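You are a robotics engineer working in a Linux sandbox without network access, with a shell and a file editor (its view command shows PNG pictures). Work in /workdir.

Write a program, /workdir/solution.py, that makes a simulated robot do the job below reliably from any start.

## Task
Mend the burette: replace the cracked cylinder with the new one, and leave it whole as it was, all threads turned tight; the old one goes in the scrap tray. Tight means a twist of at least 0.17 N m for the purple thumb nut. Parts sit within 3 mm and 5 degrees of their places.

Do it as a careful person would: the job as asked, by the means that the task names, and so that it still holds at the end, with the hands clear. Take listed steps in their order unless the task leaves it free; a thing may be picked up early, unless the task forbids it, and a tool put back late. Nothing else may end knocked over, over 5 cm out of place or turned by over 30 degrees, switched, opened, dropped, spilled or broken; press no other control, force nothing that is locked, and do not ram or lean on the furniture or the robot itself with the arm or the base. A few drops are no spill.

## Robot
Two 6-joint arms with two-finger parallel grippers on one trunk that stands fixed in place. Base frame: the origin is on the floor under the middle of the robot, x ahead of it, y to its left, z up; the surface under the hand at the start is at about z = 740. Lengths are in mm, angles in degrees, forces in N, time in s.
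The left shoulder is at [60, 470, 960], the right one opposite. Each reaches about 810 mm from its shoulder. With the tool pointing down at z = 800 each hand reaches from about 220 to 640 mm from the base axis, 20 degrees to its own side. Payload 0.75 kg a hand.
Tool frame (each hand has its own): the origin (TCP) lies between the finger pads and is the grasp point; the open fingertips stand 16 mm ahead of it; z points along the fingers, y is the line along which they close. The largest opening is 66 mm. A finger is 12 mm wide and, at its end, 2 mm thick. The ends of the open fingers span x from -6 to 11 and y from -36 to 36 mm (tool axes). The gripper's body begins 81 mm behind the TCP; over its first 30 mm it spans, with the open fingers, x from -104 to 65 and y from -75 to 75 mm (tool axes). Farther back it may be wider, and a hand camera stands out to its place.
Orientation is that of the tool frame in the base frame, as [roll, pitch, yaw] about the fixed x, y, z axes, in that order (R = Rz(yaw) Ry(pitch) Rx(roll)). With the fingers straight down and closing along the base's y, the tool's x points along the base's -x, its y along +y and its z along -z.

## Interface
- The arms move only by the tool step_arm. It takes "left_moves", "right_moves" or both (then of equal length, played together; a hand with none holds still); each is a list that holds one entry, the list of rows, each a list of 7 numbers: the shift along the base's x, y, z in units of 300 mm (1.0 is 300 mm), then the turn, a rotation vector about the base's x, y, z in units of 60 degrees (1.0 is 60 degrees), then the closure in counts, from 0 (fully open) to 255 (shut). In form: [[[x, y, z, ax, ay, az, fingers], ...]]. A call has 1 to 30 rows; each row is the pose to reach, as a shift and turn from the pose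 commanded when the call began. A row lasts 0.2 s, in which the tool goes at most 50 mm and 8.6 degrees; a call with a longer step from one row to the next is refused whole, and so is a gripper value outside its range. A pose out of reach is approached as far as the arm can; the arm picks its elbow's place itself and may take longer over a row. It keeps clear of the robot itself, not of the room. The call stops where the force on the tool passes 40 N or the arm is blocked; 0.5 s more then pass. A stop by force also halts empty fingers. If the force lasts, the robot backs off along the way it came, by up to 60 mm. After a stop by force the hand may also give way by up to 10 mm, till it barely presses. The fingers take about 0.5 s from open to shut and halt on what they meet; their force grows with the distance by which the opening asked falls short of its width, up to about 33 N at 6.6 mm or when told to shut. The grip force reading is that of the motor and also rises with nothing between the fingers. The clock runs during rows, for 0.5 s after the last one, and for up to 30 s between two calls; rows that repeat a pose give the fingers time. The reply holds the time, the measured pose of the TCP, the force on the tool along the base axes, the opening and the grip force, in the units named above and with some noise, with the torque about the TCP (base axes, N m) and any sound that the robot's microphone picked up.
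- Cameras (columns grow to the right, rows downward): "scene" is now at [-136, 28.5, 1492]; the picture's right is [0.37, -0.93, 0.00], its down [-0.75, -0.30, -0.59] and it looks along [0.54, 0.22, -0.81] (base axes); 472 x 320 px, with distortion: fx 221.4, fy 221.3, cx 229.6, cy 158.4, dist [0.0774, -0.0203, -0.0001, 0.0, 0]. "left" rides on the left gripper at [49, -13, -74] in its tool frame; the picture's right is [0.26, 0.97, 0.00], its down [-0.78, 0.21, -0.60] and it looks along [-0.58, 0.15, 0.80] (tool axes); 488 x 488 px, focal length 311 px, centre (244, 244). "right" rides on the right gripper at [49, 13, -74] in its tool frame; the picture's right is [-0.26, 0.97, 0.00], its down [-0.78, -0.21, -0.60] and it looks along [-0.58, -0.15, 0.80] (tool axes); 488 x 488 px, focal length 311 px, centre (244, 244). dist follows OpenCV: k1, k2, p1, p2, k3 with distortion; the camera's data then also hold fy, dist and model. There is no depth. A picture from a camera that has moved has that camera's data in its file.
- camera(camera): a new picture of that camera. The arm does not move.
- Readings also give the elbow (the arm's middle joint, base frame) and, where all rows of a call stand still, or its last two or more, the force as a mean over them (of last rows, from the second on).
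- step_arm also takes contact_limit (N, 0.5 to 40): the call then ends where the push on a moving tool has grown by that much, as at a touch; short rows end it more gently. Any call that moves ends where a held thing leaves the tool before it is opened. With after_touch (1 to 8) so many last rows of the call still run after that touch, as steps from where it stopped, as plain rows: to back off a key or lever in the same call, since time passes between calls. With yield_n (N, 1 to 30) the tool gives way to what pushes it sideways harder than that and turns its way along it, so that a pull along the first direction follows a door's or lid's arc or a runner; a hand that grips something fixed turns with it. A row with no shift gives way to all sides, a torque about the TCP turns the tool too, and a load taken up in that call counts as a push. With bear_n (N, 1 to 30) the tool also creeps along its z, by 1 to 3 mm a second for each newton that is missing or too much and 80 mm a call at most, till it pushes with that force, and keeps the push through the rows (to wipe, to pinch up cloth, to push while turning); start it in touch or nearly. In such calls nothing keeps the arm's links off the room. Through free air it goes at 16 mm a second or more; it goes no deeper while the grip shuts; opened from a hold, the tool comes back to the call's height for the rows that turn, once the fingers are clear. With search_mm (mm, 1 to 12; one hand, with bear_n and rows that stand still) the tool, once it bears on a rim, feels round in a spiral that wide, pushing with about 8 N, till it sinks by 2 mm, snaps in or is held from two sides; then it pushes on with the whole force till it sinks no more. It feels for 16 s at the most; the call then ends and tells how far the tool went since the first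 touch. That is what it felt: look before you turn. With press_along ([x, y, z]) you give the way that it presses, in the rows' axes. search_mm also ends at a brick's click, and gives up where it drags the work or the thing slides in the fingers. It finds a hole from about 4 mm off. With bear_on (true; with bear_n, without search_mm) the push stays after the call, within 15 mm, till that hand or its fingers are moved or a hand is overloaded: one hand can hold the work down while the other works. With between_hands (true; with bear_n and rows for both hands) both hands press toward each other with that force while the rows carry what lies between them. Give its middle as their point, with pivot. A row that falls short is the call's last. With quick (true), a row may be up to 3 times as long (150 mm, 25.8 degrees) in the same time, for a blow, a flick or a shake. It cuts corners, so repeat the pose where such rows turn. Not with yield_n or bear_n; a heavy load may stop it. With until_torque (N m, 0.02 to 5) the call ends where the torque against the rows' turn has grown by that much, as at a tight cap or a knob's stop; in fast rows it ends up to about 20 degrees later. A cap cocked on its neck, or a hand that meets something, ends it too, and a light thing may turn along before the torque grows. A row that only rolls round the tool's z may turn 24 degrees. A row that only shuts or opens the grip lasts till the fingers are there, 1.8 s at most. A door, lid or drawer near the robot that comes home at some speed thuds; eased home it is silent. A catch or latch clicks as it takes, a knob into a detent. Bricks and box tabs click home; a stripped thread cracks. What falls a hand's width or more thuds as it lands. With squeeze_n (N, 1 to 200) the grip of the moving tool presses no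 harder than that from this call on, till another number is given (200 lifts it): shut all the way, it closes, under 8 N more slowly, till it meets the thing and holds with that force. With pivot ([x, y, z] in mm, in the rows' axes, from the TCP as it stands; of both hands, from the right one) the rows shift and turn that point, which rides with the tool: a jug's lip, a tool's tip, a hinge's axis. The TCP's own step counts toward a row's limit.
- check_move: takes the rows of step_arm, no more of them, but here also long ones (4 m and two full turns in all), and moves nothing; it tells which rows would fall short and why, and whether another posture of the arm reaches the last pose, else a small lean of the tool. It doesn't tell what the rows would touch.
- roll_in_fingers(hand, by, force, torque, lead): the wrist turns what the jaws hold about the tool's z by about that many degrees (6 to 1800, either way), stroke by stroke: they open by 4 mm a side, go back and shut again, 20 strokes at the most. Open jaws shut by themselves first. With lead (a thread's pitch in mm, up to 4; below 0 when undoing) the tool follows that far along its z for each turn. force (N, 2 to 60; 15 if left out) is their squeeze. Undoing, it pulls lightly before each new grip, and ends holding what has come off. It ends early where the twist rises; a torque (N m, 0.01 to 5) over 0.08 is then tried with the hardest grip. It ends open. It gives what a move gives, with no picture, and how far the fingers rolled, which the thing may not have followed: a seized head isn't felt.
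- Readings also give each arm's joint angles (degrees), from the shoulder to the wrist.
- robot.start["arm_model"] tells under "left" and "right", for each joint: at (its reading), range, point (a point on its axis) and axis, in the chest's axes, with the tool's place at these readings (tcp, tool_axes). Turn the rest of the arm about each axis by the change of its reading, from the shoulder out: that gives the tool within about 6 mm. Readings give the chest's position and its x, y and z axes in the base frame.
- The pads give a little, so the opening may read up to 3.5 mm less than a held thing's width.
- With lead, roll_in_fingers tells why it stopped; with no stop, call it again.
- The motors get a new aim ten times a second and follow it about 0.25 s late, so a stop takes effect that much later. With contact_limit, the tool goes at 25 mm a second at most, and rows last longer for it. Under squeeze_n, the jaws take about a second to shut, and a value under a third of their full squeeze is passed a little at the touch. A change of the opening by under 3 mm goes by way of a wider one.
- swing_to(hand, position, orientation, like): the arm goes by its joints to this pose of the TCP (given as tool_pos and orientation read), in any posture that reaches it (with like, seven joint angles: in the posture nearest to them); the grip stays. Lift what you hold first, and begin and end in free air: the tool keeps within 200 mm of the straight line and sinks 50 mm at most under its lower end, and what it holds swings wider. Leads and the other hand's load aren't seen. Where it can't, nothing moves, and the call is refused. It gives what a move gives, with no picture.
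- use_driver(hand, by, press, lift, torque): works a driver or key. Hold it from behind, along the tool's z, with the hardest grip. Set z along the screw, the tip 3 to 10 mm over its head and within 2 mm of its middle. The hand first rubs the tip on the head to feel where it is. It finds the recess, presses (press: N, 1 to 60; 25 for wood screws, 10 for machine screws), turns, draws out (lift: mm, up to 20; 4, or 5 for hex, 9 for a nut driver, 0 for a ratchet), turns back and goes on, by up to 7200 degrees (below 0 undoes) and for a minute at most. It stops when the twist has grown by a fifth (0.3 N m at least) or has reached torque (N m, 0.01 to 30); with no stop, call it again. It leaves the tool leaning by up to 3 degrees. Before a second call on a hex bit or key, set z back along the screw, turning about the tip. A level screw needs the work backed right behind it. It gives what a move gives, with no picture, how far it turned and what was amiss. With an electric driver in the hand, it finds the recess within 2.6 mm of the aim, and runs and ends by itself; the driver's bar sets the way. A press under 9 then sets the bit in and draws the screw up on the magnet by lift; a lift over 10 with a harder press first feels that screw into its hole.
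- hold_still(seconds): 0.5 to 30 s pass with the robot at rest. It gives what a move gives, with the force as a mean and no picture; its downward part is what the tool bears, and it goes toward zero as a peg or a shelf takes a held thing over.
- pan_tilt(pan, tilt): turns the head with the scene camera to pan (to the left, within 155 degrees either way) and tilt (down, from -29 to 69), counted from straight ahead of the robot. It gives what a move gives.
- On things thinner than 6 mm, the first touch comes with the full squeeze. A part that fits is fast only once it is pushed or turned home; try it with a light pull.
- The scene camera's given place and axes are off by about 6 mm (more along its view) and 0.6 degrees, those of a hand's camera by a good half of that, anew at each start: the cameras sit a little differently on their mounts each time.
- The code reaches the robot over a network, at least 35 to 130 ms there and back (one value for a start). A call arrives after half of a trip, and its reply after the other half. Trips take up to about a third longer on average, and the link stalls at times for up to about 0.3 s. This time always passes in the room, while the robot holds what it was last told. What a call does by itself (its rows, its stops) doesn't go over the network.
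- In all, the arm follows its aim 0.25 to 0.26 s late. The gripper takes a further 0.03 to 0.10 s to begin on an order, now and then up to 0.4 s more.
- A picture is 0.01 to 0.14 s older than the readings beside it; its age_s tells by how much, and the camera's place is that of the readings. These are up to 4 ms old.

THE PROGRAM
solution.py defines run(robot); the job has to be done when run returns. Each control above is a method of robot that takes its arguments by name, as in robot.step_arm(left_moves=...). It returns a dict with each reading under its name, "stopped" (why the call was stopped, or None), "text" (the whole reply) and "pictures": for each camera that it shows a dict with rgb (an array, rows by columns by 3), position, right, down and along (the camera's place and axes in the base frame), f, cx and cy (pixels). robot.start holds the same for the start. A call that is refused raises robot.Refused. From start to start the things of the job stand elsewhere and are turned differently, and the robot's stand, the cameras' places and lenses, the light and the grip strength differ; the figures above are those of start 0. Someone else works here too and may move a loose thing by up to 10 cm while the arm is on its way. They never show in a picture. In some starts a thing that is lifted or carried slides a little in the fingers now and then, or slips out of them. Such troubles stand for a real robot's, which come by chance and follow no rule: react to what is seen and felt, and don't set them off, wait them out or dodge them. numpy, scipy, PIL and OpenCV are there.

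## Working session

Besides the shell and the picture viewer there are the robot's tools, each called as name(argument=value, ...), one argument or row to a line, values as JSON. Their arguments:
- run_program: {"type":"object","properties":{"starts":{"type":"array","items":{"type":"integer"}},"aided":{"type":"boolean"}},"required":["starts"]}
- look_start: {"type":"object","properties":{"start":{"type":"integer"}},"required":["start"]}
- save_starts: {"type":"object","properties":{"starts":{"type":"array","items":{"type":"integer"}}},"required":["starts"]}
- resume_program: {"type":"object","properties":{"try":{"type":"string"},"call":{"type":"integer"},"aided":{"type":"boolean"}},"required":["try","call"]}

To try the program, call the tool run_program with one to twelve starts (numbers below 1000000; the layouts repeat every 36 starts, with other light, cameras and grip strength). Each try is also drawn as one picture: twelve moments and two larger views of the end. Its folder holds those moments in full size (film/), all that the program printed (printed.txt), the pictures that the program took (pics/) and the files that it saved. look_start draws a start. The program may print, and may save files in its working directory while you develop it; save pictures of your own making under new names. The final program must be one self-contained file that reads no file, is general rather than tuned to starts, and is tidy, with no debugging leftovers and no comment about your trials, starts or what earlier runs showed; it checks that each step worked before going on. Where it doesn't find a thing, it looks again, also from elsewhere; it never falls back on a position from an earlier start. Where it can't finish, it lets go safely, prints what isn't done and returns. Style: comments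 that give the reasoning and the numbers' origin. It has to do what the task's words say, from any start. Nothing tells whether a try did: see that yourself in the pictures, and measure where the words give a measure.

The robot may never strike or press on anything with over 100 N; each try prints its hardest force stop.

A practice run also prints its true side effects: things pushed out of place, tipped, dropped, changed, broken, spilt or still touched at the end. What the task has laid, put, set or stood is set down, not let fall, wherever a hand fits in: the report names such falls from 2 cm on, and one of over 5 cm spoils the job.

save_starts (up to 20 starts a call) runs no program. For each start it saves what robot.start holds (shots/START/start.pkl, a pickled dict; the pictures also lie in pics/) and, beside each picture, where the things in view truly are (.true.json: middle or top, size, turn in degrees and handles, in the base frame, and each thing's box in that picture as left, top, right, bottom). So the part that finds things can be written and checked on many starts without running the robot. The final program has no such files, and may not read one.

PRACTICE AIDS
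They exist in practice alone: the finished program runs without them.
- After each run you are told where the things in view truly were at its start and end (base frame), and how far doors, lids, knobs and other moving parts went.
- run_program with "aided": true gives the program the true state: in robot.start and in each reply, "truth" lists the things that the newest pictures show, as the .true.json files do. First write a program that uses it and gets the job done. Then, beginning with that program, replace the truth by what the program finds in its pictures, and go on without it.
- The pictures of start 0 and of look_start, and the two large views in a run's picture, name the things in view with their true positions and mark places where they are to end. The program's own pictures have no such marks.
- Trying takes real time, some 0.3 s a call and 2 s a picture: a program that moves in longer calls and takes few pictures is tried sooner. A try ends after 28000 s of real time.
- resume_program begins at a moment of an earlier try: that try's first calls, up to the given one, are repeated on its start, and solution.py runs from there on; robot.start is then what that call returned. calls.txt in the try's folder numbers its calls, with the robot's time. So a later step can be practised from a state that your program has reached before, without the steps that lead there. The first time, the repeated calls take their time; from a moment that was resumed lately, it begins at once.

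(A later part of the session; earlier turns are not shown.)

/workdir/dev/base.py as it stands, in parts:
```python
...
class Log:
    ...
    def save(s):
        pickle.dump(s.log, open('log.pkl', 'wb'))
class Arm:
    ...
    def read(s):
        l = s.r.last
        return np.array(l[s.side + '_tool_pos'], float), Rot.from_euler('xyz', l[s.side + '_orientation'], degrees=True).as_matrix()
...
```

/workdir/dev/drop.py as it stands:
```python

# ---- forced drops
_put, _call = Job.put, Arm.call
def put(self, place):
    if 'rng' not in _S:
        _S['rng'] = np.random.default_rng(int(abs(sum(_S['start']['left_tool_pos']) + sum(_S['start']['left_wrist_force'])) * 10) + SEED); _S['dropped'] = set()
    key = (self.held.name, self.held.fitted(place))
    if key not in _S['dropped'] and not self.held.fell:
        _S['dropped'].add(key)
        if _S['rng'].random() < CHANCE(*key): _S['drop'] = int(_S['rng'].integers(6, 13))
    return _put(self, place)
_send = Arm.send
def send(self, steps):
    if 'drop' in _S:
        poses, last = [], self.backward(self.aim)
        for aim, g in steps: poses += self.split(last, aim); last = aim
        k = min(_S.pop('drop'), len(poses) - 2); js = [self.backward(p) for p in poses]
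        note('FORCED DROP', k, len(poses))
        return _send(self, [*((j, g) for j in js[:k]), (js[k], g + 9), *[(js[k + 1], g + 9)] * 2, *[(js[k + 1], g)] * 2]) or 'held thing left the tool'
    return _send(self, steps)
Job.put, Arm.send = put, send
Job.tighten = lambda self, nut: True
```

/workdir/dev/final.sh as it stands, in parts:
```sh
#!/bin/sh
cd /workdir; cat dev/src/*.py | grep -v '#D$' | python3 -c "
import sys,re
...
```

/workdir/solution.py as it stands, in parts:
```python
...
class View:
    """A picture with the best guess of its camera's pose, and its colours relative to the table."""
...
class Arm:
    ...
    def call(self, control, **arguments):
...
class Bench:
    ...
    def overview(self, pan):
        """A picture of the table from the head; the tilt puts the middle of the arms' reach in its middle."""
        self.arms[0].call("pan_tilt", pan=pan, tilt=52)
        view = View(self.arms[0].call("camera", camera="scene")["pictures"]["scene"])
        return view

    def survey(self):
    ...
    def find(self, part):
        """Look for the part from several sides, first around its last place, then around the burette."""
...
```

```bash
cd /workdir; sed -n 1270,1691p solution.py
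```

```text
        part, arm = self.held, self.arm
        view, pads, best = self.look(), shift(z=part.depth), 0.45
        for in_hand in [self.in_hand @ shift(z=-slid) for slid in (0, 5, 10, 15)]:
            six, _, share, _ = view.fit([(part.shape, arm.tool @ in_hand)], arm.tool @ pads,
                                        spread(2, 0.4, 2, 0.6, 4, 0.6), self.bodies(part), 18)
            if share > best:
                best, self.in_hand = share, pads @ from_six(six) @ inv(pads) @ in_hand
            if best > 0.65:
                break
        else:  # not clearly seen: give the fingers time to close on nothing
            arm.grip(part.width - SQUEEZE)
        if arm.gap < part.width - 3.5:
            raise Trouble(f"the {part.name} is not between the fingers")
        return view

    def confirm(self, part):
        """Look at the part that the hand is about to take: someone may have moved it."""
        view = self.look()
        in_sight = view.sees(view.project(apply(part.frame, corners(part.shape)))).mean()
        outline = view.outline([(part.shape, part.frame)], self.bodies(part))[0]
        if in_sight < 0.5 or view.sees(view.project(outline)).sum() < 24:
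            return  # a leaning hand has it in sight only from lower down
        # Only from close by does it show which way up a fallen nut lies.
        guesses = [part.frame, part.reversed()] if part.fell and part in self.nuts else [part.frame]
        if not (part.fitted(part.frame) and view.anchored or self.measure(view, part, guesses)):
            part.lost = not self.spot(view, part)
            raise Trouble(f"the {part.name} is not where it was")
        if tilt(inv(guesses[0]) @ part.frame) > 30:
            raise Trouble(f"the {part.name} does not lie as it seemed to")

    def close_on(self, part, grip):
        """Come down around the part in three steps, with a look after each, and grip it."""
        arm = self.arm
        arm.grip(part.width + SLIP_ON)
        self.travel(self.above(shift(z=30) @ part.frame @ grip))
        self.confirm(part)
        top = apply(part.frame, corners(part.shape))[:, 2].max() - apply(part.frame, (0, 0, part.waist))[2]
        arm.move(shift(z=top + FINGERTIP) @ part.frame @ grip)
        dip = min(part.frame[2, 3], TABLE) - apply(part.frame @ grip, arm.surface(arm.gap))[:, 2].min()
        for _ in range(2):
            self.confirm(part)
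            arm.settle(shift(z=max(0, dip - 1)) @ part.frame @ grip, 1)
        # The closing fingers bring the part to their middle.
        in_hand = pose((inv(arm.tool) @ part.frame @ grip)[:3, 3] * (1, 0, 1)) @ inv(grip)
        arm.grip(part.width - SQUEEZE)
        if abs(arm.gap - part.width) > 3:
            raise Trouble(f"the fingers closed to {arm.gap} mm on the {part.name}")
        self.held, self.in_hand = part, in_hand

    def roll_free(self, part):
        """Roll a lying part toward more room, else toward the arm: the shut fingertips sweep 3 mm under its top."""
        middle = apply(part.frame, part.middle)
        self.use(self.nearest(middle))
        arm = self.arm
        ways = np.outer((1, -1), unit(np.cross(part.frame[:3, 2], (0, 0, 1)))) * (part.radius + 2)
        rooms = np.minimum(distance(middle + ways, self.bodies(part)), 45)
        way = ways[np.argmax(rooms - norm(middle + ways - arm.shoulder, axis=1) / 20)]
        hands = (turn("z", bearing(side)) @ DOWN for side in ways)
        hand = min(hands, key=lambda hand: abs(arm.solve(pose(middle) @ hand)[5]))

        def sweep(side):
            tips = pose(apply(part.frame, part.middle) + side * way + (0, 0, part.radius - 3))
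            return arm.within_reach(tips @ hand @ shift(z=-FINGERTIP), (0, 0, FINGERTIP))

        if all(distance(apply(sweep(side), arm.surface(0)), self.bodies(part)).min() > 0 for side in (-1, 1)):
            self.travel(self.above(sweep(0)))
            self.confirm(part)
            arm.grip(0)
            arm.settle(shift(z=10) @ sweep(-1), 1.5)
            arm.settle(sweep(-1), 1)
            arm.move(sweep(1), speed=3, free=False)

    def lift_off(self):
        """Lift the held part off the piston or the studs. If it is seen to stay on, it is put back for a new grip."""
        part, arm = self.held, self.arm
        seat = pose(part.seat[:3, 3], (arm.tool @ self.in_hand)[:3, :3])
        with contextlib.suppress(Trouble):  # the look tells more than the stop
            arm.move(shift(z=part.entry + 9 + (seat - arm.tool @ self.in_hand)[2, 3]) @ arm.tool, speed=5, free=False)
        self.check_hold()
        if part.fitted(arm.tool @ self.in_hand):
            self.lower(seat, 0)
            self.let_go()
            part.frame = seat
            raise Trouble(f"the {part.name} did not come off with the hand")

    def let_go(self):
        part, arm = self.held, self.arm
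        part.frame, self.held = arm.tool @ self.in_hand, None
        arm.release(part.width + SLIP_ON)
        arm.move(self.above(shift(z=35) @ arm.tool), speed=12)

    def lower(self, place, height, speed=3):
        """Lead the held part to that height over a place, where it may touch. Gives the height that it has then."""
        self.arm.move(shift(z=height) @ place @ inv(self.in_hand), speed, free=False)
        self.check_hold()
        return (self.arm.tool @ self.in_hand - place)[2, 3]

    def insert(self, seat):
        """Slide the held part down the piston or the studs. The play is under 1 mm: retries aim that far aside."""
        part, arm = self.held, self.arm
        ahead = unit(arm.tool[:3, 0] * (1, 1, 0))  # first along the line of sight, where the camera judges worst
        for along, across in ((0, 0), (0.7, 0), (-0.7, 0), (0, 0.7), (0, -0.7), (1.5, 0), (-1.5, 0)):
            place = pose(along * ahead + across * np.cross((0, 0, 1), ahead)) @ seat
            for _ in range(2):
                arm.settle(shift(z=part.entry + 3) @ place @ inv(self.in_hand))
                self.check_hold()
            arm.settle(shift(z=part.entry + 3) @ place @ inv(self.in_hand))
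            if self.lower(place, part.entry - 6) < part.entry - 2.5 and self.lower(place, -2.5) < SEATED:
                return
            arm.move(shift(z=part.entry + 8) @ place @ inv(self.in_hand), speed=5, free=False)
        raise Trouble(f"the {part.name} does not go down to its seat")

    def check_place(self, view, place):
        """See that nothing has been moved onto the place for the held part, nor the tray from under it."""
        into_tray = self.in_tray(place[:3, 3])
        before = self.tray.frame
        for other in self.parts:
            is_loose = other is not self.held and not other.fitted(other.frame)
            if is_loose and norm((other.frame - place)[:2, 3]) < 160 + other.radius:
                if not self.spot(view, other) and into_tray and other is self.tray:
                    self.find(other)
        if into_tray and norm((self.tray.frame - before)[:2, 3]) > 20:
            raise Trouble("the scrap tray is not where it was")
        if not into_tray and distance(place[:3, 3] + (0, 0, 10), self.bodies(self.held)) < self.held.radius + 8:
            raise Trouble(f"the place for the {self.held.name} is no longer free")

    def put(self, place):
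        """Set the held part down at the place, let go, and see where it then is."""
        part, arm = self.held, self.arm
        strain, place = self.easiest(arm, part, part.alike(place), inv(self.in_hand))
        if strain == np.inf:
            raise Trouble(f"the {part.name} can't be set down as it is held")
        over = self.above(shift(z=part.entry * part.fitted(place) + 8) @ place @ inv(self.in_hand))
        self.travel(over)
        view = self.check_hold()
        if part.fitted(place):
            self.insert(place)
        else:
            self.check_place(view, place)
            if self.in_tray(place[:3, 3]):
                place = pose(apply(self.tray.frame, (0, 0, TRAY_FLOOR)), place[:3, :3])
            if norm((arm.tool - over)[:2, 3]) > 20:
                self.travel(over)
            arm.settle(shift(z=8) @ place @ inv(self.in_hand), 2)
            self.check_hold()
            self.lower(place, -3.5, speed=4)
        self.let_go()
        part.fell = tilt(place) > 5
        part.lost = is_tipping(place) or not self.measure(self.look(), part, [place], 2 if part.fitted(place) else 4)

    def bring(self, part, where):
        """One move toward having the part on its "seat", in the "tray" or "aside". Tells whether it was there."""
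        if part.lost:
            self.find(part)
        if not self.held and {"seat": part.is_seated(), "aside": part.frame[2, 3] < TABLE + 20,
                              "tray": self.in_tray(apply(part.frame, part.middle)) and not part.fell}[where]:
            return True
        target = {"seat": part.seat, "tray": self.tray.frame @ shift(z=TRAY_FLOOR), "aside": None}[where]
        if part in self.nuts and where == "aside" and not self.held and part.fitted(part.frame):
            self.undo(part)
        if self.held:
            place = self.place_for_held(target)
        else:
            arm, grip, part.frame, place = self.route(part, target)
            planned_blind = arm not in self.ready
            self.use(arm)
            if planned_blind:  # now that the arm knows its errors, another grip may be better
                return False
            self.close_on(part, grip)
            if part.fitted(part.frame):
                self.lift_off()
        self.put(place)
        return False

    def scrap(self):
        return self.bring(self.old, "tray")

    # -- the scale

    def face_scale(self):
        """Turn the new cylinder so that its scale reads from the front; if that unseats it, seat it again."""
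        return self.bring(self.new, "seat") and self.turn_scale()

    def turn_scale(self):
        """Look at the scale, and turn it by one stroke. Tells whether it was at the front already."""
        self.use(self.nearest(self.new.seat[:3, 3]))  # the farther arm may reach it only leaning
        arm, tube = self.arm, self.new
        front, middle = bearing(-self.burette[:, 0]), apply(tube.seat, tube.middle)
        self.travel(self.vantage(middle, 140, wrap(front - bearing(arm.shoulder - middle)), lean=20))
        view = self.look()
        if not self.measure(view, tube, [tube.seat], 2):
            tube.lost = tube.fell = True
            raise Trouble("the new cylinder is not seen on its seat")
        foot = pose(tube.frame[:3, 3])
        facing, upright = view.find_scale(foot, self.bodies(tube))
        _, inverted = view.find_scale(foot @ tube.resting(DOWN), self.bodies(tube))
        if inverted > max(upright + 0.15, 0.4):  # the ticks alone agree by up to 0.36 either way up
            tube.frame, tube.fell = tube.reversed(), True
            raise Trouble("the new cylinder is upside down")
        # The studs leave the fingers 55 degrees to either side. A scale out of sight is at least that far round.
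        angle = np.clip(wrap(front - facing), -110, 110) if upright > 0.33 else 110
        if abs(angle) < 3:
            return True
        # A light grip with the very tips: farther down, the fingers would not pass the studs.
        level = shift(z=TUBE_HEIGHT - 10 + FINGERTIP) @ tube.seat
        starts = (level @ turn("z", yaw - angle / 2) @ DOWN for yaw in (-90, 90))
        start = min(starts, key=lambda tool: abs(arm.solve(tool)[5] - arm.mirror * angle / 2))
        arm.grip(tube.width + 8)
        self.travel(self.above(start))
        arm.settle(shift(z=14) @ start, 1)
        self.look()
        arm.settle(start, 1)
        arm.stroke(arm.joints[5] - arm.mirror * angle, tube.width - 2.5, 0)
        arm.release(tube.width + 8)
        arm.move(self.above(arm.tool), speed=10)
        return False

    # -- the nuts

    def nut_height(self, nut):
        """Look how many mm, and so turns, the nut on its stud stands over the valve head."""
        view = self.look()
        frame = pose(np.r_[nut.seat[:2, 3], nut.frame[2, 3]])
        six, _, share, _ = view.fit([(nut.shape, frame)], frame, spread(0.3, 0.3, 5, 1, 1), self.bodies(nut), 20)
        if share < 0.5:
            raise Trouble(f"the {nut.name} is not seen on its stud")
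        nut.frame = frame @ shift(z=six[2])
        return nut.frame[2, 3] - nut.seat[2, 3] + THREAD

    def around(self, nut):
        """The tool's pose with the fingers around the nut and the wrist's axis along the stud."""
        tool = self.arm.facing(nut.frame[:3, 3]) @ nut.grip() @ shift(z=1.5)
        return shift(z=max(0, 4.5 - self.tip_room(self.arm.within_reach(tool)))) @ tool

    @staticmethod
    def tip_room(tool):
        """How far the fingertips, 20 mm from the wrist's axis, pass over the valve head when it rolls in this pose."""
        return tool[2, 3] - FINGERTIP - 20 * norm(tool[:2, 2]) - TABLE - NUT_SEAT

    def reach_for(self, nut):
        """Bring the open fingers of the nearer arm around the nut. Gives the nut's height."""
        self.use(self.nearest(nut.seat[:3, 3]))
        self.arm.grip(nut.width + SLIP_ON)
        self.travel(self.above(shift(z=25) @ self.around(nut)))
        self.nut_height(nut)
        self.arm.settle(self.around(nut), 1)
        return self.nut_height(nut)

    def regrip(self, nut, roll):
        """Let the nut go and roll the wrist back; off the middle or too low, the fingers would catch on the way."""
        arm, goal = self.arm, self.around(nut)

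        def as_rolled(tool):
            return tool @ turn("z", bearing((inv(tool) @ arm.tool)[:, 0]))

        if self.off_middle(nut) > 3 or self.tip_room(arm.tool) < 4:
            arm.release(nut.width + SLIP_ON)
            arm.settle(as_rolled(shift(z=max(0, 7 - self.tip_room(arm.within_reach(goal)))) @ goal), 1.6)
        arm.wind_back(roll, nut.width + 12, goal)
        arm.settle(as_rolled(goal), 1.8)

    def off_middle(self, nut):
        return norm(apply(inv(self.arm.tool) @ nut.frame, nut.middle)[:2])

    def undo(self, nut):
        """Turn the nut anticlockwise till it follows a light pull. Ends holding it."""
        height = reckoned = self.reach_for(nut)
        arm = self.arm
        for _ in range(14):
            self.regrip(nut, STROKE * arm.mirror)
            # Only a tight nut needs the hardest grip.
            arm.stroke(-STROKE * arm.mirror, nut.width - (7 if height < 1 else 4), 0)
            height, reckoned = self.nut_height(nut), reckoned + 2 * STROKE / 360
            if (height > THREAD - 0.3 or (reckoned > THREAD and height > THREAD - 1.2)) and self.comes_free(nut):
                self.lift_off()
                return
        raise Trouble(f"the {nut.name} does not come off")

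    def comes_free(self, nut):
        """Pull with about 10 N. Tells whether the nut is seen to follow: the hand also rises when the fingers slide."""
        arm, start, stood = self.arm, self.arm.tool, nut.frame
        arm.send([(arm.straining(7), nut.width - SQUEEZE)] * 4)
        if (arm.tool - start)[2, 3] < 1.5:
            return False
        self.held, self.in_hand = nut, shift(z=(start - stood @ nut.grip())[2, 3]) @ inv(nut.grip())
        self.check_hold()
        if (arm.tool @ self.in_hand - stood)[2, 3] < 1:
            self.held, nut.frame = None, stood
        return self.held is nut

    def tighten(self, nut):
        """Run the nut down in whole strokes, then in small steps till the twist is well over what is asked."""
        height = self.reach_for(nut)
        arm, reckoned, twists = self.arm, min(height, THREAD), []
        for _ in range(18):
            self.regrip(nut, -STROKE * arm.mirror)
            # Fingers that slip on a tight nut walk off it, so a whole stroke must end before it is home.
            if height > 2 or min(height, reckoned) > 1.15:
                push = 2 if height > THREAD - 2 else 0  # it helps the thread catch
                arm.stroke(STROKE * arm.mirror, nut.width - 3, -push)
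                reckoned -= 2 * STROKE / 360
            else:
                twists.append(self.pull_tight(nut))
                # A weak grip slips before the full twist; a little less, three times over, does as well.
                if twists[-1] > FULL_TWIST or sum(twist > FULL_TWIST - 0.1 for twist in twists) >= 3:
                    break
            height = self.nut_height(nut)
        else:
            raise Trouble(f"the {nut.name} does not come tight")
        arm.release(nut.width + SLIP_ON)
        arm.move(self.above(shift(z=25) @ arm.tool), speed=12)
        if self.nut_height(nut) > 1.5:
            raise Trouble(f"the {nut.name} has jammed above the valve head")
        return True

    def pull_tight(self, nut):
        """One stroke in small steps with the hardest grip. Gives the greatest twist that was read.

        Once the nut is home the twist grows by 0.011 N m a degree, so then the steps are smaller still.
        """
        arm, twists = self.arm, [TIGHT]
        arm.grip(0)
        while arm.joints[5] * arm.mirror < STROKE - 10 and twists[-1] < FULL_TWIST:
            step = 18 if twists[-1] < TIGHT else 7
            if arm.send([(arm.backward(arm.aim) + (0, 0, 0, 0, 0, step * arm.mirror), 0)]):
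                break
            twists.append(self.readings[arm.side + "_ft_torque"][2])
            if self.off_middle(nut) > 3.5:
                break
        return max(twists)

    def fasten(self, nut):
        return self.bring(nut, "seat") and self.tighten(nut)

    # -- the whole

    def recover(self):
        """After a step that failed: get the hand clear, keeping hold of a part that it still has."""
        part, arm = self.held, self.arm
        if not arm:
            return
        with contextlib.suppress(Trouble):
            if not part and arm.gap > arm.asked_gap + 2:
                arm.release(min(arm.gap + SLIP_ON, OPEN))
            arm.move(self.above(arm.tool), speed=10, free=False)
        if part and arm.gap < part.width - 3:
            part.frame, part.lost, part.fell, self.held = arm.tool @ self.in_hand, True, True, None
        if self.misses >= 2:
            self.ready.discard(arm)

    def insist(self, step, *arguments):
        """Repeat a step till it tells that it is done; give up when the same trouble keeps coming back."""
        troubles = []
        for _ in range(20):
            try:
                if step(*arguments):
                    return
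            except Trouble as trouble:
                self.recover()
                troubles.append(str(trouble))
                if troubles.count(troubles[-1]) > 3:
                    raise
                print(f"Trying again: {trouble}.")
        raise Trouble("many tries have not helped")

    def take_stock(self):
        if not self.parts:
            self.survey()
        self.use(self.nearest(self.nuts[0].seat[:3, 3]))
        for part in self.parts:
            if part.lost:
                self.find(part)
        return True

    def leave(self):
        """Set down what is still held, and take the hand away."""
        if self.held:
            self.put(self.place_for_held())
        self.withdraw()
        return True

    def steps(self):
        """The job: for what each step is to bring about, the step and its arguments."""
        return {**{f"take off the {part.name}": (self.bring, part, "aside") for part in (*self.nuts, self.head)},
                "set the cracked cylinder down in the scrap tray": (self.scrap,),
                "fit the new cylinder": (self.bring, self.new, "seat"),
                "turn its scale to the front": (self.face_scale,),
                "put the valve head back": (self.bring, self.head, "seat"),
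                **{f"put the {nut.name} back and tighten it": (self.fasten, nut) for nut in reversed(self.nuts)}}

    def can_do_without(self, step):
        """Whether the rest of the job makes sense though this step has failed."""
        if self.held:
            return False
        if step == self.scrap:
            return self.old.fell and (self.old.lost or not self.old.fitted(self.old.frame))
        return step == self.fasten or (step == self.face_scale and self.new.is_seated() and not self.new.lost)

    def mend(self):
        left = ["mend the burette"]
        try:
            self.insist(self.take_stock)
            left = list(self.steps())
            for purpose, (step, *arguments) in self.steps().items():
                try:
                    self.insist(step, *arguments)
                    left.remove(purpose)
                except Trouble as trouble:
                    if not self.can_do_without(step):
                        raise
                    print(f"Going on with the rest: {trouble}.")
        except Trouble as trouble:
            print(f"Giving up: {trouble}.")
        try:
            self.insist(self.leave)
        except Trouble as trouble:
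            left.append(f"take the hand away ({trouble})")
        print(f"Not done: {'; '.join(left)}." if left else "The burette is mended.")


def run(robot):
    Job(robot).mend()
```

```bash
cd /workdir; cp solution.py dev/solution_040.py; grep -n 'view = View(self.arms\[0\]' dev/src/*.py
python3 - <<'E'
import glob
for f in glob.glob('dev/src/*.py'):
    s=open(f).read()
    old='''        view = View(self.arms[0].call("camera", camera="scene")["pictures"]["scene"])
        return view
'''
    i=s.find('        view = View(self.arms[0].call("camera", camera="scene")')
    if i>=0:
        print(f); print(s[i:i+400])
E
cat dev/final.sh
```

```text
dev/src/50_bench.py:101:        view = View(self.arms[0].call("camera", camera="scene")["pictures"]["scene"])
dev/src/50_bench.py
        view = View(self.arms[0].call("camera", camera="scene")["pictures"]["scene"])
        view.number = _S["n"]  #D
        return view

    def survey(self):
        """Find the burette, which from now on defines the coordinates, and what stands around it."""
        for arm in self.arms:
            arm.move(arm.home, speed=40)
        for pan in (5, -15, 25):
            view = self.overvie
#!/bin/sh
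cd /workdir; cat dev/src/*.py | grep -v '#D$' | python3 -c "
import sys,re
s=sys.stdin.read()
s=re.sub(r'\n{3,}(?=    )','\n\n',s); s=re.sub(r'\n+(?=# -{20,}\n# [A-Z])','\n\n\n',s)
print(s,end='')" > solution.py
```

```bash
cd /workdir; python3 - <<'E'
f='dev/src/50_bench.py'
s=open(f).read()
old='''        view = View(self.arms[0].call("camera", camera="scene")["pictures"]["scene"])
        view.number = _S["n"]  #D
        return view
'''
new='''        view = View(self.arms[0].call("camera", camera="scene")["pictures"]["scene"])  #D
        view.number = _S["n"]  #D
        return view  #D
        return View(self.arms[0].call("camera", camera="scene")["pictures"]["scene"])
'''
assert old in s
open(f,'w').write(s.replace(old,new))
E
dev/final.sh; diff solution.py dev/solution_040.py; python3 dev/lint.py; grep -n -i -E 'truth|open\(|pickle|imwrite|debug|trial' solution.py
```

```text
936c936,937
<         return View(self.arms[0].call("camera", camera="scene")["pictures"]["scene"])
---
>         view = View(self.arms[0].call("camera", camera="scene")["pictures"]["scene"])
>         return view
1690 lines; >120: 0 >130: 0
[]
unused in moved {'points'}
undefined set() unused const set()
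attr never read []
defs never used ['__init__']
self attr undefined set()
```

run_program(
  starts=[6012,6013,6014,6015,6016,6017,6018,6019,6020,6021,6022,6023],
)

```text
start 6012: the program ran to its end; ended at 726 s after 443 calls; force stops 0; side effects: none; picture: runs/041_start6012/film.png
truly, at the start (base frame, mm): new cylinder middle [361.0, 49.0, 770.0], turned -40.0 degrees; valve head middle [450.0, 170.0, 841.0], turned -90.0 degrees; purple thumb nut middle [450.0, 214.0, 850.0], turned -90.0 degrees; purple thumb nut middle [450.0, 126.0, 850.0], turned -90.0 degrees; cracked cylinder middle [450.0, 170.0, 798.0], turned -90.0 degrees; scrap top [570.0, 68.0, 744.0], turned 89.0 degrees; scrap tray middle [570.0, 68.0, 754.0], turned 89.0 degrees
truly, at the end (base frame, mm): new cylinder middle [450.0, 169.0, 798.0], turned -90.0 degrees; valve head middle [450.0, 169.0, 841.0], turned -91.0 degrees; purple thumb nut middle [450.0, 214.0, 850.0], turned 103.0 degrees; purple thumb nut middle [450.0, 126.0, 850.0], turned 95.0 degrees; cracked cylinder middle [570.0, 67.0, 774.0], turned -44.0 degrees; scrap top [570.0, 68.0, 744.0], turned 89.0 degrees; folded purple works t-shirt middle [457.0, 655.0, 769.0], turned -89.0 degrees; folded purple works t-shirt middle [452.0, 657.0, 749.0], turned -91.0 degrees
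Trying again: the left arm was stopped: stopped in row 10 (left hand): the held thing left the tool; the commanded pose is now the measured one.
The burette is mended.

start 6013: the program ran to its end; ended at 731 s after 449 calls; force stops 0; side effects: none; picture: runs/041_start6013/film.png
truly, at the start (base frame, mm): new cylinder middle [362.0, -96.0, 770.0], turned -20.0 degrees; valve head middle [450.0, 20.0, 841.0], turned -90.0 degrees; purple thumb nut middle [450.0, 64.0, 850.0], turned -90.0 degrees; purple thumb nut middle [450.0, -24.0, 850.0], turned -90.0 degrees; cracked cylinder middle [450.0, 20.0, 798.0], turned -90.0 degrees; scrap top [530.0, -177.0, 744.0], turned 166.0 degrees; scrap tray middle [530.0, -177.0, 754.0], turned 166.0 degrees
truly, at the end (base frame, mm): valve head middle [450.0, 19.0, 841.0], turned -90.0 degrees; purple thumb nut middle [450.0, 64.0, 850.0], turned 98.0 degrees; purple thumb nut middle [450.0, -24.0, 850.0], turned 114.0 degrees; cracked cylinder middle [530.0, -177.0, 774.0], turned -135.0 degrees; scrap top [530.0, -177.0, 744.0], turned 166.0 degrees; folded purple works t-shirt middle [457.0, 505.0, 769.0], turned -89.0 degrees; folded purple works t-shirt middle [452.0, 507.0, 749.0], turned -91.0 degrees; scrap tray middle [530.0, -177.0, 754.0], turned 166.0 degrees
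The burette is mended.

start 6014: the program ran to its end; ended at 805 s after 271 calls; force stops 0; side effects: none; picture: runs/041_start6014/film.png
truly, at the start (base frame, mm): new cylinder middle [469.0, -81.0, 770.0], turned -156.0 degrees; valve head middle [500.0, 170.0, 841.0], turned -90.0 degrees; purple thumb nut middle [500.0, 214.0, 850.0], turned -90.0 degrees; purple thumb nut middle [500.0, 126.0, 850.0], turned -90.0 degrees; cracked cylinder middle [500.0, 170.0, 798.0], turned -90.0 degrees; scrap top [434.0, 20.0, 744.0], turned 158.0 degrees; scrap tray middle [434.0, 20.0, 754.0], turned 158.0 degrees; burette leaflet middle [752.0, 132.0, 873.0], turned -92.0 degrees
truly, at the end (base frame, mm): new cylinder middle [500.0, 171.0, 798.0], turned -91.0 degrees; valve head middle [464.0, 338.0, 758.0], turned -43.0 degrees; purple thumb nut middle [650.0, 343.0, 747.0], turned -143.0 degrees; purple thumb nut middle [357.0, 207.0, 747.0], turned 134.0 degrees; cracked cylinder middle [435.0, 17.0, 774.0], turned -66.0 degrees; scrap top [434.0, 20.0, 744.0], turned 159.0 degrees; folded purple works t-shirt middle [507.0, 655.0, 769.0], turned -89.0 degrees; folded purple works t-shirt middle [502.0, 657.0, 749.0], turned -91.0 degrees
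Trying again: the left arm was stopped: stopped in row 13 (left hand): the held thing left the tool; the commanded pose is now the measured one.
Trying again: the valve head is not where it was.
Trying again: the valve head is not where it was.
Trying again: the valve head is not where it was.
Giving up: the valve head is not where it was.
Not done: put the valve head back; put the left thumb nut back and tighten it; put the right thumb nut back and tighten it.

start 6015: the program ran to its end; ended at 674 s after 417 calls; force stops 0; side effects: none; picture: runs/041_start6015/film.png
truly, at the start (base frame, mm): new cylinder middle [375.0, 179.0, 770.0], turned 80.0 degrees; valve head middle [450.0, 120.0, 841.0], turned -90.0 degrees; purple thumb nut middle [450.0, 164.0, 850.0], turned -90.0 degrees; purple thumb nut middle [450.0, 76.0, 850.0], turned -90.0 degrees; cracked cylinder middle [450.0, 120.0, 798.0], turned -90.0 degrees; scrap top [389.0, -32.0, 744.0], turned -129.0 degrees; scrap tray middle [389.0, -32.0, 754.0], turned -129.0 degrees; burette leaflet middle [719.0, 79.0, 873.0], turned -99.0 degrees
truly, at the end (base frame, mm): new cylinder middle [450.0, 120.0, 798.0], turned -91.0 degrees; valve head middle [450.0, 120.0, 841.0], turned -91.0 degrees; purple thumb nut middle [450.0, 164.0, 850.0], turned 93.0 degrees; purple thumb nut middle [450.0, 76.0, 850.0], turned 78.0 degrees; cracked cylinder middle [390.0, -33.0, 774.0], turned -54.0 degrees; scrap top [389.0, -32.0, 744.0], turned -129.0 degrees; folded purple works t-shirt middle [457.0, 605.0, 769.0], turned -89.0 degrees; folded purple works t-shirt middle [452.0, 607.0, 749.0], turned -91.0 degrees
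The burette is mended.

start 6016: the program ran to its end; ended at 751 s after 452 calls; force stops 0; side effects: none; picture: runs/041_start6016/film.png
truly, at the start (base frame, mm): new cylinder middle [345.0, 105.0, 770.0], turned -72.0 degrees; valve head middle [450.0, 20.0, 841.0], turned -90.0 degrees; purple thumb nut middle [450.0, 64.0, 850.0], turned -90.0 degrees; purple thumb nut middle [450.0, -24.0, 850.0], turned -90.0 degrees; cracked cylinder middle [450.0, 20.0, 798.0], turned -90.0 degrees; scrap top [391.0, -125.0, 744.0], turned 136.0 degrees; scrap tray middle [391.0, -125.0, 754.0], turned 136.0 degrees; burette leaflet middle [662.0, 5.0, 873.0], turned -96.0 degrees
truly, at the end (base frame, mm): new cylinder middle [450.0, 20.0, 798.0], turned -92.0 degrees; valve head middle [450.0, 20.0, 841.0], turned -91.0 degrees; purple thumb nut middle [450.0, 64.0, 850.0], turned 79.0 degrees; purple thumb nut middle [450.0, -24.0, 850.0], turned -175.0 degrees; cracked cylinder middle [392.0, -125.0, 774.0], turned -118.0 degrees; scrap top [391.0, -125.0, 744.0], turned 136.0 degrees; folded purple works t-shirt middle [457.0, 505.0, 769.0], turned -89.0 degrees; folded purple works t-shirt middle [452.0, 507.0, 749.0], turned -91.0 degrees; scrap tray middle [391.0, -125.0, 754.0], turned 136.0 degrees
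The burette is mended.

start 6017: the program ran to its end; ended at 672 s after 410 calls; force stops 0; side effects: none; picture: runs/041_start6017/film.png
truly, at the start (base frame, mm): new cylinder middle [466.0, -73.0, 770.0], turned 120.0 degrees; valve head middle [450.0, 120.0, 841.0], turned -90.0 degrees; purple thumb nut middle [450.0, 164.0, 850.0], turned -90.0 degrees; purple thumb nut middle [450.0, 76.0, 850.0], turned -90.0 degrees; cracked cylinder middle [450.0, 120.0, 798.0], turned -90.0 degrees; scrap top [350.0, -60.0, 744.0], turned -90.0 degrees; scrap tray middle [350.0, -60.0, 754.0], turned -90.0 degrees; burette leaflet middle [748.0, 103.0, 873.0], turned -103.0 degrees; folded purple works t-shirt middle [457.0, 605.0, 769.0], turned -89.0 degrees; folded purple works t-shirt middle [452.0, 607.0, 749.0], turned -91.0 degrees
truly, at the end (base frame, mm): new cylinder middle [450.0, 119.0, 798.0], turned -91.0 degrees; valve head middle [450.0, 119.0, 841.0], turned -90.0 degrees; purple thumb nut middle [450.0, 164.0, 850.0], turned 93.0 degrees; purple thumb nut middle [450.0, 76.0, 850.0], turned 65.0 degrees; cracked cylinder middle [350.0, -62.0, 774.0], turned -60.0 degrees; scrap top [350.0, -60.0, 744.0], turned -90.0 degrees; folded purple works t-shirt middle [457.0, 605.0, 769.0], turned -89.0 degrees; folded purple works t-shirt middle [452.0, 607.0, 749.0], turned -91.0 degrees
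The burette is mended.

start 6018: the program ran to its end; ended at 609 s after 373 calls; force stops 0; side effects: none; picture: runs/041_start6018/film.png
truly, at the start (base frame, mm): new cylinder middle [580.0, 91.0, 770.0], turned -65.0 degrees; valve head middle [450.0, 170.0, 841.0], turned -90.0 degrees; purple thumb nut middle [450.0, 214.0, 850.0], turned -90.0 degrees; purple thumb nut middle [450.0, 126.0, 850.0], turned -90.0 degrees; cracked cylinder middle [450.0, 170.0, 798.0], turned -90.0 degrees; scrap top [392.0, 25.0, 744.0], turned 60.0 degrees; scrap tray middle [392.0, 25.0, 754.0], turned 60.0 degrees
truly, at the end (base frame, mm): new cylinder middle [450.0, 170.0, 798.0], turned -90.0 degrees; valve head middle [450.0, 170.0, 841.0], turned -91.0 degrees; purple thumb nut middle [450.0, 214.0, 850.0], turned 104.0 degrees; purple thumb nut middle [450.0, 126.0, 850.0], turned 80.0 degrees; cracked cylinder middle [391.0, 24.0, 774.0], turned -60.0 degrees; scrap top [392.0, 25.0, 744.0], turned 60.0 degrees; folded purple works t-shirt middle [457.0, 655.0, 769.0], turned -89.0 degrees; folded purple works t-shirt middle [452.0, 657.0, 749.0], turned -91.0 degrees
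The burette is mended.

start 6019: the program ran to its end; ended at 707 s after 422 calls; force stops 0; side effects: none; picture: runs/041_start6019/film.png
truly, at the start (base frame, mm): new cylinder middle [605.0, -57.0, 770.0], turned 4.0 degrees; valve head middle [450.0, 120.0, 841.0], turned -90.0 degrees; purple thumb nut middle [450.0, 164.0, 850.0], turned -90.0 degrees; purple thumb nut middle [450.0, 76.0, 850.0], turned -90.0 degrees; cracked cylinder middle [450.0, 120.0, 798.0], turned -90.0 degrees; scrap top [383.0, -19.0, 744.0], turned 158.0 degrees; scrap tray middle [383.0, -19.0, 754.0], turned 158.0 degrees
truly, at the end (base frame, mm): new cylinder middle [450.0, 119.0, 798.0], turned -91.0 degrees; valve head middle [450.0, 120.0, 841.0], turned -91.0 degrees; purple thumb nut middle [450.0, 164.0, 850.0], turned 91.0 degrees; purple thumb nut middle [450.0, 76.0, 850.0], turned -175.0 degrees; cracked cylinder middle [383.0, -20.0, 774.0], turned -66.0 degrees; scrap top [383.0, -19.0, 744.0], turned 158.0 degrees; folded purple works t-shirt middle [457.0, 605.0, 769.0], turned -89.0 degrees; folded purple works t-shirt middle [452.0, 607.0, 749.0], turned -91.0 degrees
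Trying again: the right thumb nut is not where it was.
The burette is mended.

start 6020: the program ran to its end; ended at 672 s after 404 calls; force stops 0; side effects: none; picture: runs/041_start6020/film.png
truly, at the start (base frame, mm): new cylinder middle [487.0, 274.0, 770.0], turned 83.0 degrees; valve head middle [450.0, 170.0, 841.0], turned -90.0 degrees; purple thumb nut middle [450.0, 214.0, 850.0], turned -90.0 degrees; purple thumb nut middle [450.0, 126.0, 850.0], turned -90.0 degrees; cracked cylinder middle [450.0, 170.0, 798.0], turned -90.0 degrees; scrap top [425.0, -13.0, 744.0], turned 12.0 degrees; scrap tray middle [425.0, -13.0, 754.0], turned 12.0 degrees; folded purple works t-shirt middle [457.0, 655.0, 769.0], turned -89.0 degrees
truly, at the end (base frame, mm): new cylinder middle [450.0, 170.0, 798.0], turned -92.0 degrees; valve head middle [450.0, 169.0, 841.0], turned -90.0 degrees; purple thumb nut middle [450.0, 214.0, 850.0], turned 100.0 degrees; purple thumb nut middle [450.0, 126.0, 850.0], turned 90.0 degrees; cracked cylinder middle [426.0, -16.0, 774.0], turned -50.0 degrees; scrap top [425.0, -14.0, 744.0], turned 12.0 degrees; folded purple works t-shirt middle [457.0, 655.0, 769.0], turned -89.0 degrees; folded purple works t-shirt middle [452.0, 657.0, 749.0], turned -91.0 degrees
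The burette is mended.

start 6021: the program ran to its end; ended at 767 s after 471 calls; force stops 0; side effects: none; picture: runs/041_start6021/film.png
truly, at the start (base frame, mm): new cylinder middle [557.0, -146.0, 770.0], turned 6.0 degrees; valve head middle [450.0, -80.0, 841.0], turned -90.0 degrees; purple thumb nut middle [450.0, -36.0, 850.0], turned -90.0 degrees; purple thumb nut middle [450.0, -124.0, 850.0], turned -90.0 degrees; cracked cylinder middle [450.0, -80.0, 798.0], turned -90.0 degrees; scrap top [350.0, -260.0, 744.0], turned -90.0 degrees; scrap tray middle [350.0, -260.0, 754.0], turned -90.0 degrees; folded purple works t-shirt middle [457.0, 405.0, 769.0], turned -89.0 degrees
truly, at the end (base frame, mm): new cylinder middle [450.0, -80.0, 798.0], turned -90.0 degrees; valve head middle [450.0, -81.0, 841.0], turned -91.0 degrees; purple thumb nut middle [450.0, -36.0, 850.0], turned 79.0 degrees; purple thumb nut middle [450.0, -124.0, 850.0], turned 85.0 degrees; cracked cylinder middle [349.0, -260.0, 774.0], turned -135.0 degrees; scrap top [351.0, -259.0, 744.0], turned -90.0 degrees; folded purple works t-shirt middle [457.0, 405.0, 769.0], turned -89.0 degrees; folded purple works t-shirt middle [452.0, 407.0, 749.0], turned -91.0 degrees; scrap tray middle [351.0, -259.0, 754.0], turned -90.0 degrees
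Trying again: the valve head is not where it was.
The burette is mended.

start 6022: the program ran to its end; ended at 718 s after 434 calls; force stops 0; side effects: none; picture: runs/041_start6022/film.png
truly, at the start (base frame, mm): new cylinder middle [566.0, -100.0, 770.0], turned -141.0 degrees; valve head middle [450.0, 120.0, 841.0], turned -90.0 degrees; purple thumb nut middle [450.0, 164.0, 850.0], turned -90.0 degrees; purple thumb nut middle [450.0, 76.0, 850.0], turned -90.0 degrees; cracked cylinder middle [450.0, 120.0, 798.0], turned -90.0 degrees; scrap top [409.0, -65.0, 744.0], turned -75.0 degrees; burette leaflet middle [676.0, 154.0, 873.0], turned -85.0 degrees; scrap tray middle [409.0, -65.0, 754.0], turned -75.0 degrees; folded purple works t-shirt middle [457.0, 605.0, 769.0], turned -89.0 degrees
truly, at the end (base frame, mm): new cylinder middle [450.0, 120.0, 798.0], turned -90.0 degrees; valve head middle [450.0, 120.0, 841.0], turned -91.0 degrees; purple thumb nut middle [450.0, 164.0, 850.0], turned 88.0 degrees; purple thumb nut middle [450.0, 76.0, 850.0], turned 79.0 degrees; cracked cylinder middle [409.0, -67.0, 774.0], turned -60.0 degrees; scrap top [409.0, -65.0, 744.0], turned -75.0 degrees; folded purple works t-shirt middle [457.0, 605.0, 769.0], turned -89.0 degrees; folded purple works t-shirt middle [452.0, 607.0, 749.0], turned -91.0 degrees
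The burette is mended.

start 6023: the program ran to its end; ended at 671 s after 403 calls; force stops 0; side effects: none; picture: runs/041_start6023/film.png
truly, at the start (base frame, mm): new cylinder middle [597.0, 154.0, 770.0], turned 170.0 degrees; valve head middle [500.0, 120.0, 841.0], turned -90.0 degrees; purple thumb nut middle [500.0, 164.0, 850.0], turned -90.0 degrees; purple thumb nut middle [500.0, 76.0, 850.0], turned -90.0 degrees; cracked cylinder middle [500.0, 120.0, 798.0], turned -90.0 degrees; scrap top [596.0, -113.0, 744.0], turned 84.0 degrees; scrap tray middle [596.0, -113.0, 754.0], turned 84.0 degrees
truly, at the end (base frame, mm): new cylinder middle [500.0, 120.0, 798.0], turned -90.0 degrees; valve head middle [500.0, 120.0, 841.0], turned -91.0 degrees; purple thumb nut middle [500.0, 164.0, 850.0], turned 94.0 degrees; purple thumb nut middle [500.0, 76.0, 850.0], turned 122.0 degrees; cracked cylinder middle [596.0, -112.0, 774.0], turned -105.0 degrees; scrap top [596.0, -113.0, 744.0], turned 84.0 degrees; folded purple works t-shirt middle [507.0, 605.0, 769.0], turned -89.0 degrees; folded purple works t-shirt middle [502.0, 607.0, 749.0], turned -91.0 degrees
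The burette is mended.
```

```bash
cd /workdir; ls runs/041_start6014/pics | grep png | tail -30 | tr '\n' ' '; echo; grep -n -i 'left the tool\|stopped' runs/041_start6014/calls.txt | cut -c1-200 | head; tail -50 runs/041_start6014/calls.txt | cut -c1-110; cat dev/graft.py; cat dev/mk.sh; cat dev/mkd.sh
```

```text
240_left.png 242_left.png 245_left.png 247_left.png 250_left.png 252_left.png 254_left.png 257_left.png 259_left.png 261_left.png 264_left.png 266_left.png 268_left.png 271_left.png 274_left.png 278_left.png 280_left.png 284_left.png 288_left.png 290_left.png 293_left.png 295_left.png 297_left.png 300_left.png 302_left.png 304_left.png 306_left.png 309_left.png 311_left.png 314_left.png 
222 554.0 s camera
223 567.5 s step_arm
224 567.5 s camera
225 578.2 s step_arm
226 578.3 s camera
227 594.6 s step_arm
228 594.7 s camera
229 602.4 s step_arm
230 602.5 s camera
231 609.7 s step_arm
232 613.4 s step_arm
233 613.4 s camera
234 619.6 s step_arm
235 622.0 s step_arm
236 623.2 s step_arm
237 623.2 s camera
238 630.6 s step_arm
239 630.7 s camera
240 632.3 s step_arm
241 637.1 s step_arm
242 637.2 s camera
243 651.8 s step_arm
244 654.8 s step_arm
245 655.8 s step_arm
246 655.9 s camera
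247 664.9 s step_arm
248 665.0 s camera
249 674.7 s step_arm
250 674.8 s camera
251 694.4 s step_arm
252 694.5 s camera
253 706.5 s step_arm
254 706.5 s camera
255 717.1 s step_arm
256 717.2 s camera
257 733.5 s step_arm
258 733.6 s camera
259 741.1 s step_arm
260 741.2 s camera
261 749.0 s step_arm
262 749.1 s camera
263 766.5 s step_arm
264 766.6 s camera
265 781.8 s step_arm
266 781.8 s camera
267 790.4 s step_arm
268 793.8 s step_arm
269 793.9 s camera
270 801.5 s step_arm
271 804.7 s step_arm
# graft.py run call : replay with the run's own program, then carry on with the present classes
import sys,glob,re
run,call=sys.argv[1],int(sys.argv[2])
old=open(f'/workdir/runs/{run}/solution.py').read(); new=''.join(open(f).read() for f in sorted(glob.glob('/workdir/dev/src/*.py')))
new=new[:new.index('def run(robot)')].replace('class Trouble(Exception):','class _T(Exception):')
s=re.sub(r'^REPLAY = .*$','',old,flags=re.M)+f'''
REPLAY = ({run!r}, {call})
NEW = {new!r}
_oc = Arm.call
def _graft(self, *a, **k):
    r = _oc(self, *a, **k)
    if len(_S['log']) == {call}:
        olds = {{n: globals()[n] for n in ('Solid', 'View', 'Arm', 'Part', 'Bench', 'Job')}}; keep = {{k: v for k, v in globals().items() if k.isupper()}}
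        exec(NEW, globals()); globals().update(keep)
        for n, c in olds.items():
            for k, v in vars(globals()[n]).items():
                if not k.startswith('__'): setattr(c, k, v)
            globals()[n] = c
        Job.tighten = lambda self, nut: True
    return r
Arm.call = _graft
'''
open('/workdir/solution.py','w').write(s)
#!/bin/sh
cd /workdir; { cat dev/src/*.py; [ -n "$1" ] && echo "REPLAY = ('$1', $2)"; cat dev/hook.py; } > solution.py
#!/bin/sh
# mkd.sh seed chance-expr [run call]
cd /workdir; dev/mk.sh $3 $4; { echo "SEED = $1"; echo "CHANCE = lambda name, seat: $2"; cat dev/drop.py; } >> solution.py
```

```bash
cd /workdir; ls runs/041_start6014/; ls runs/041_start6014/pics | tail -4; cat dev/hook.py; python3 - <<'E'
from PIL import Image, ImageDraw
import glob
fs=sorted(glob.glob('runs/041_start6014/pics/*.png'))
pick=fs[-36:]
W=Image.new('RGB',(9*220,4*220))
for k,f in enumerate(pick):
    im=Image.open(f).resize((220,220)); ImageDraw.Draw(im).text((2,2),f[-12:-4],fill=(255,255,0))
    W.paste(im,(k%9*220,k//9*220))
W.save('/tmp/m.png')
E
```

```text
calls.txt
film
film.png
pics
printed.txt
solution.py
311_left.json
311_left.png
314_left.json
314_left.png

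# ---- dev hooks
import pickle, time as _time, glob as _glob, os as _os
np.set_printoptions(precision=2, suppress=True, linewidth=250)
_S = dict(log=[], views=[], t=0, n=0, truth=[], echo=False, pics=[], known={})
def note(*a):
    a = [round(float(x), 2) if isinstance(x, (float, np.floating)) else x for x in a]
    if _S['echo']: print(len(_S['log']), *a); return
    if _S.get('mute'): return
    with open('dbg.txt', 'a') as f: print(len(_S['log']), '%.0fs' % _S['t'], *a, file=f)
def keep_view(arm, view):
    view.number = _S['n']
    _S['views'].append(dict(n=_S['n'], call=len(_S['log']), side=arm.side, gap=arm.gap, mount=arm.mount, joints=arm.joints, guess=view.camera, view=view, truth=_S['truth']))
    for old in _S['views'][:-12]: _freeze(old)
def _freeze(old):
    if old['view'] is not None:
        old.update({k: getattr(old['view'], k, None) for k in ('camera', 'drawn', 'located')}); old['view'] = None
def truth(name):
    return [(t['centre'], t['yaw'], t['tilt']) for t in _S['truth'] if name.replace('left ','').replace('right ','') in t['name'] and 'centre' in t]
class ReplayEnd(BaseException): pass
class Logged:
    def __init__(s, robot, replay=None):
        s.r = robot; s.old = None
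        s.Refused = robot.Refused if robot else type('Refused', (Exception,), {})
        if replay:
            s.old = pickle.load(open(f'/workdir/runs/{replay[0]}/log.pkl', 'rb')); s.upto = replay[1]; s.start = s.old['start']
        else: s.start = robot.start
        _S['start'] = s.start
    def __getattr__(s, n):
        def g(**k):
            i = len(_S['log'])
            if s.old and i < s.upto:
                if i >= len(s.old['log']): raise ReplayEnd('end of log')
                n0, k0, o = s.old['log'][i]
                if n0 != n or set(k0) != set(k): raise ReplayEnd(f'replay diverged at {i}: {n0} {n}')
                o = {**o, 'pictures': {c: {**p, 'rgb': cv2.imdecode(s.old['pics'][_S['n'] + j], 1)} for j, (c, p) in enumerate(o['pictures'].items())}}
            else:
                if s.r is None: raise ReplayEnd('end')
                o = getattr(s.r, n)(**k)
            _S['t'] = o.get('time', _S['t']); _S['truth'] = o.get('truth', []); _S['n'] += len(o.get('pictures', {}))
            if s.r: _S['pics'] += [cv2.imencode('.png', np.asarray(p['rgb']), [cv2.IMWRITE_PNG_COMPRESSION, 1])[1] for p in o.get('pictures', {}).values()]
            _S['log'].append((n, k, {**o, 'text': '', 'pictures': {c: {**p, 'rgb': None} for c, p in o.get('pictures', {}).items()}}))
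            odd = {a: b for a, b in o.items() if a not in s.start and 'joints allow' not in a and a not in ('taken', 'truth', 'stops so far') and 'mean force' not in a}
            if odd or o['stopped']: note('REPLY', n, o['stopped'], odd)
            return o
        return g
_run = run
def run(robot):
    t = _time.time()
    try: _run(Logged(robot, globals().get('REPLAY')))
    except Exception:
        import traceback; note('CRASH', traceback.format_exc()); print('CRASH', traceback.format_exc().splitlines()[-1])
    finally:
        note('real', _time.time() - t, 'cpu', _time.process_time(), 'pics', _S['n'])
        for old in _S['views']: _freeze(old)
        pickle.dump(_S, open('log.pkl', 'wb'))
```

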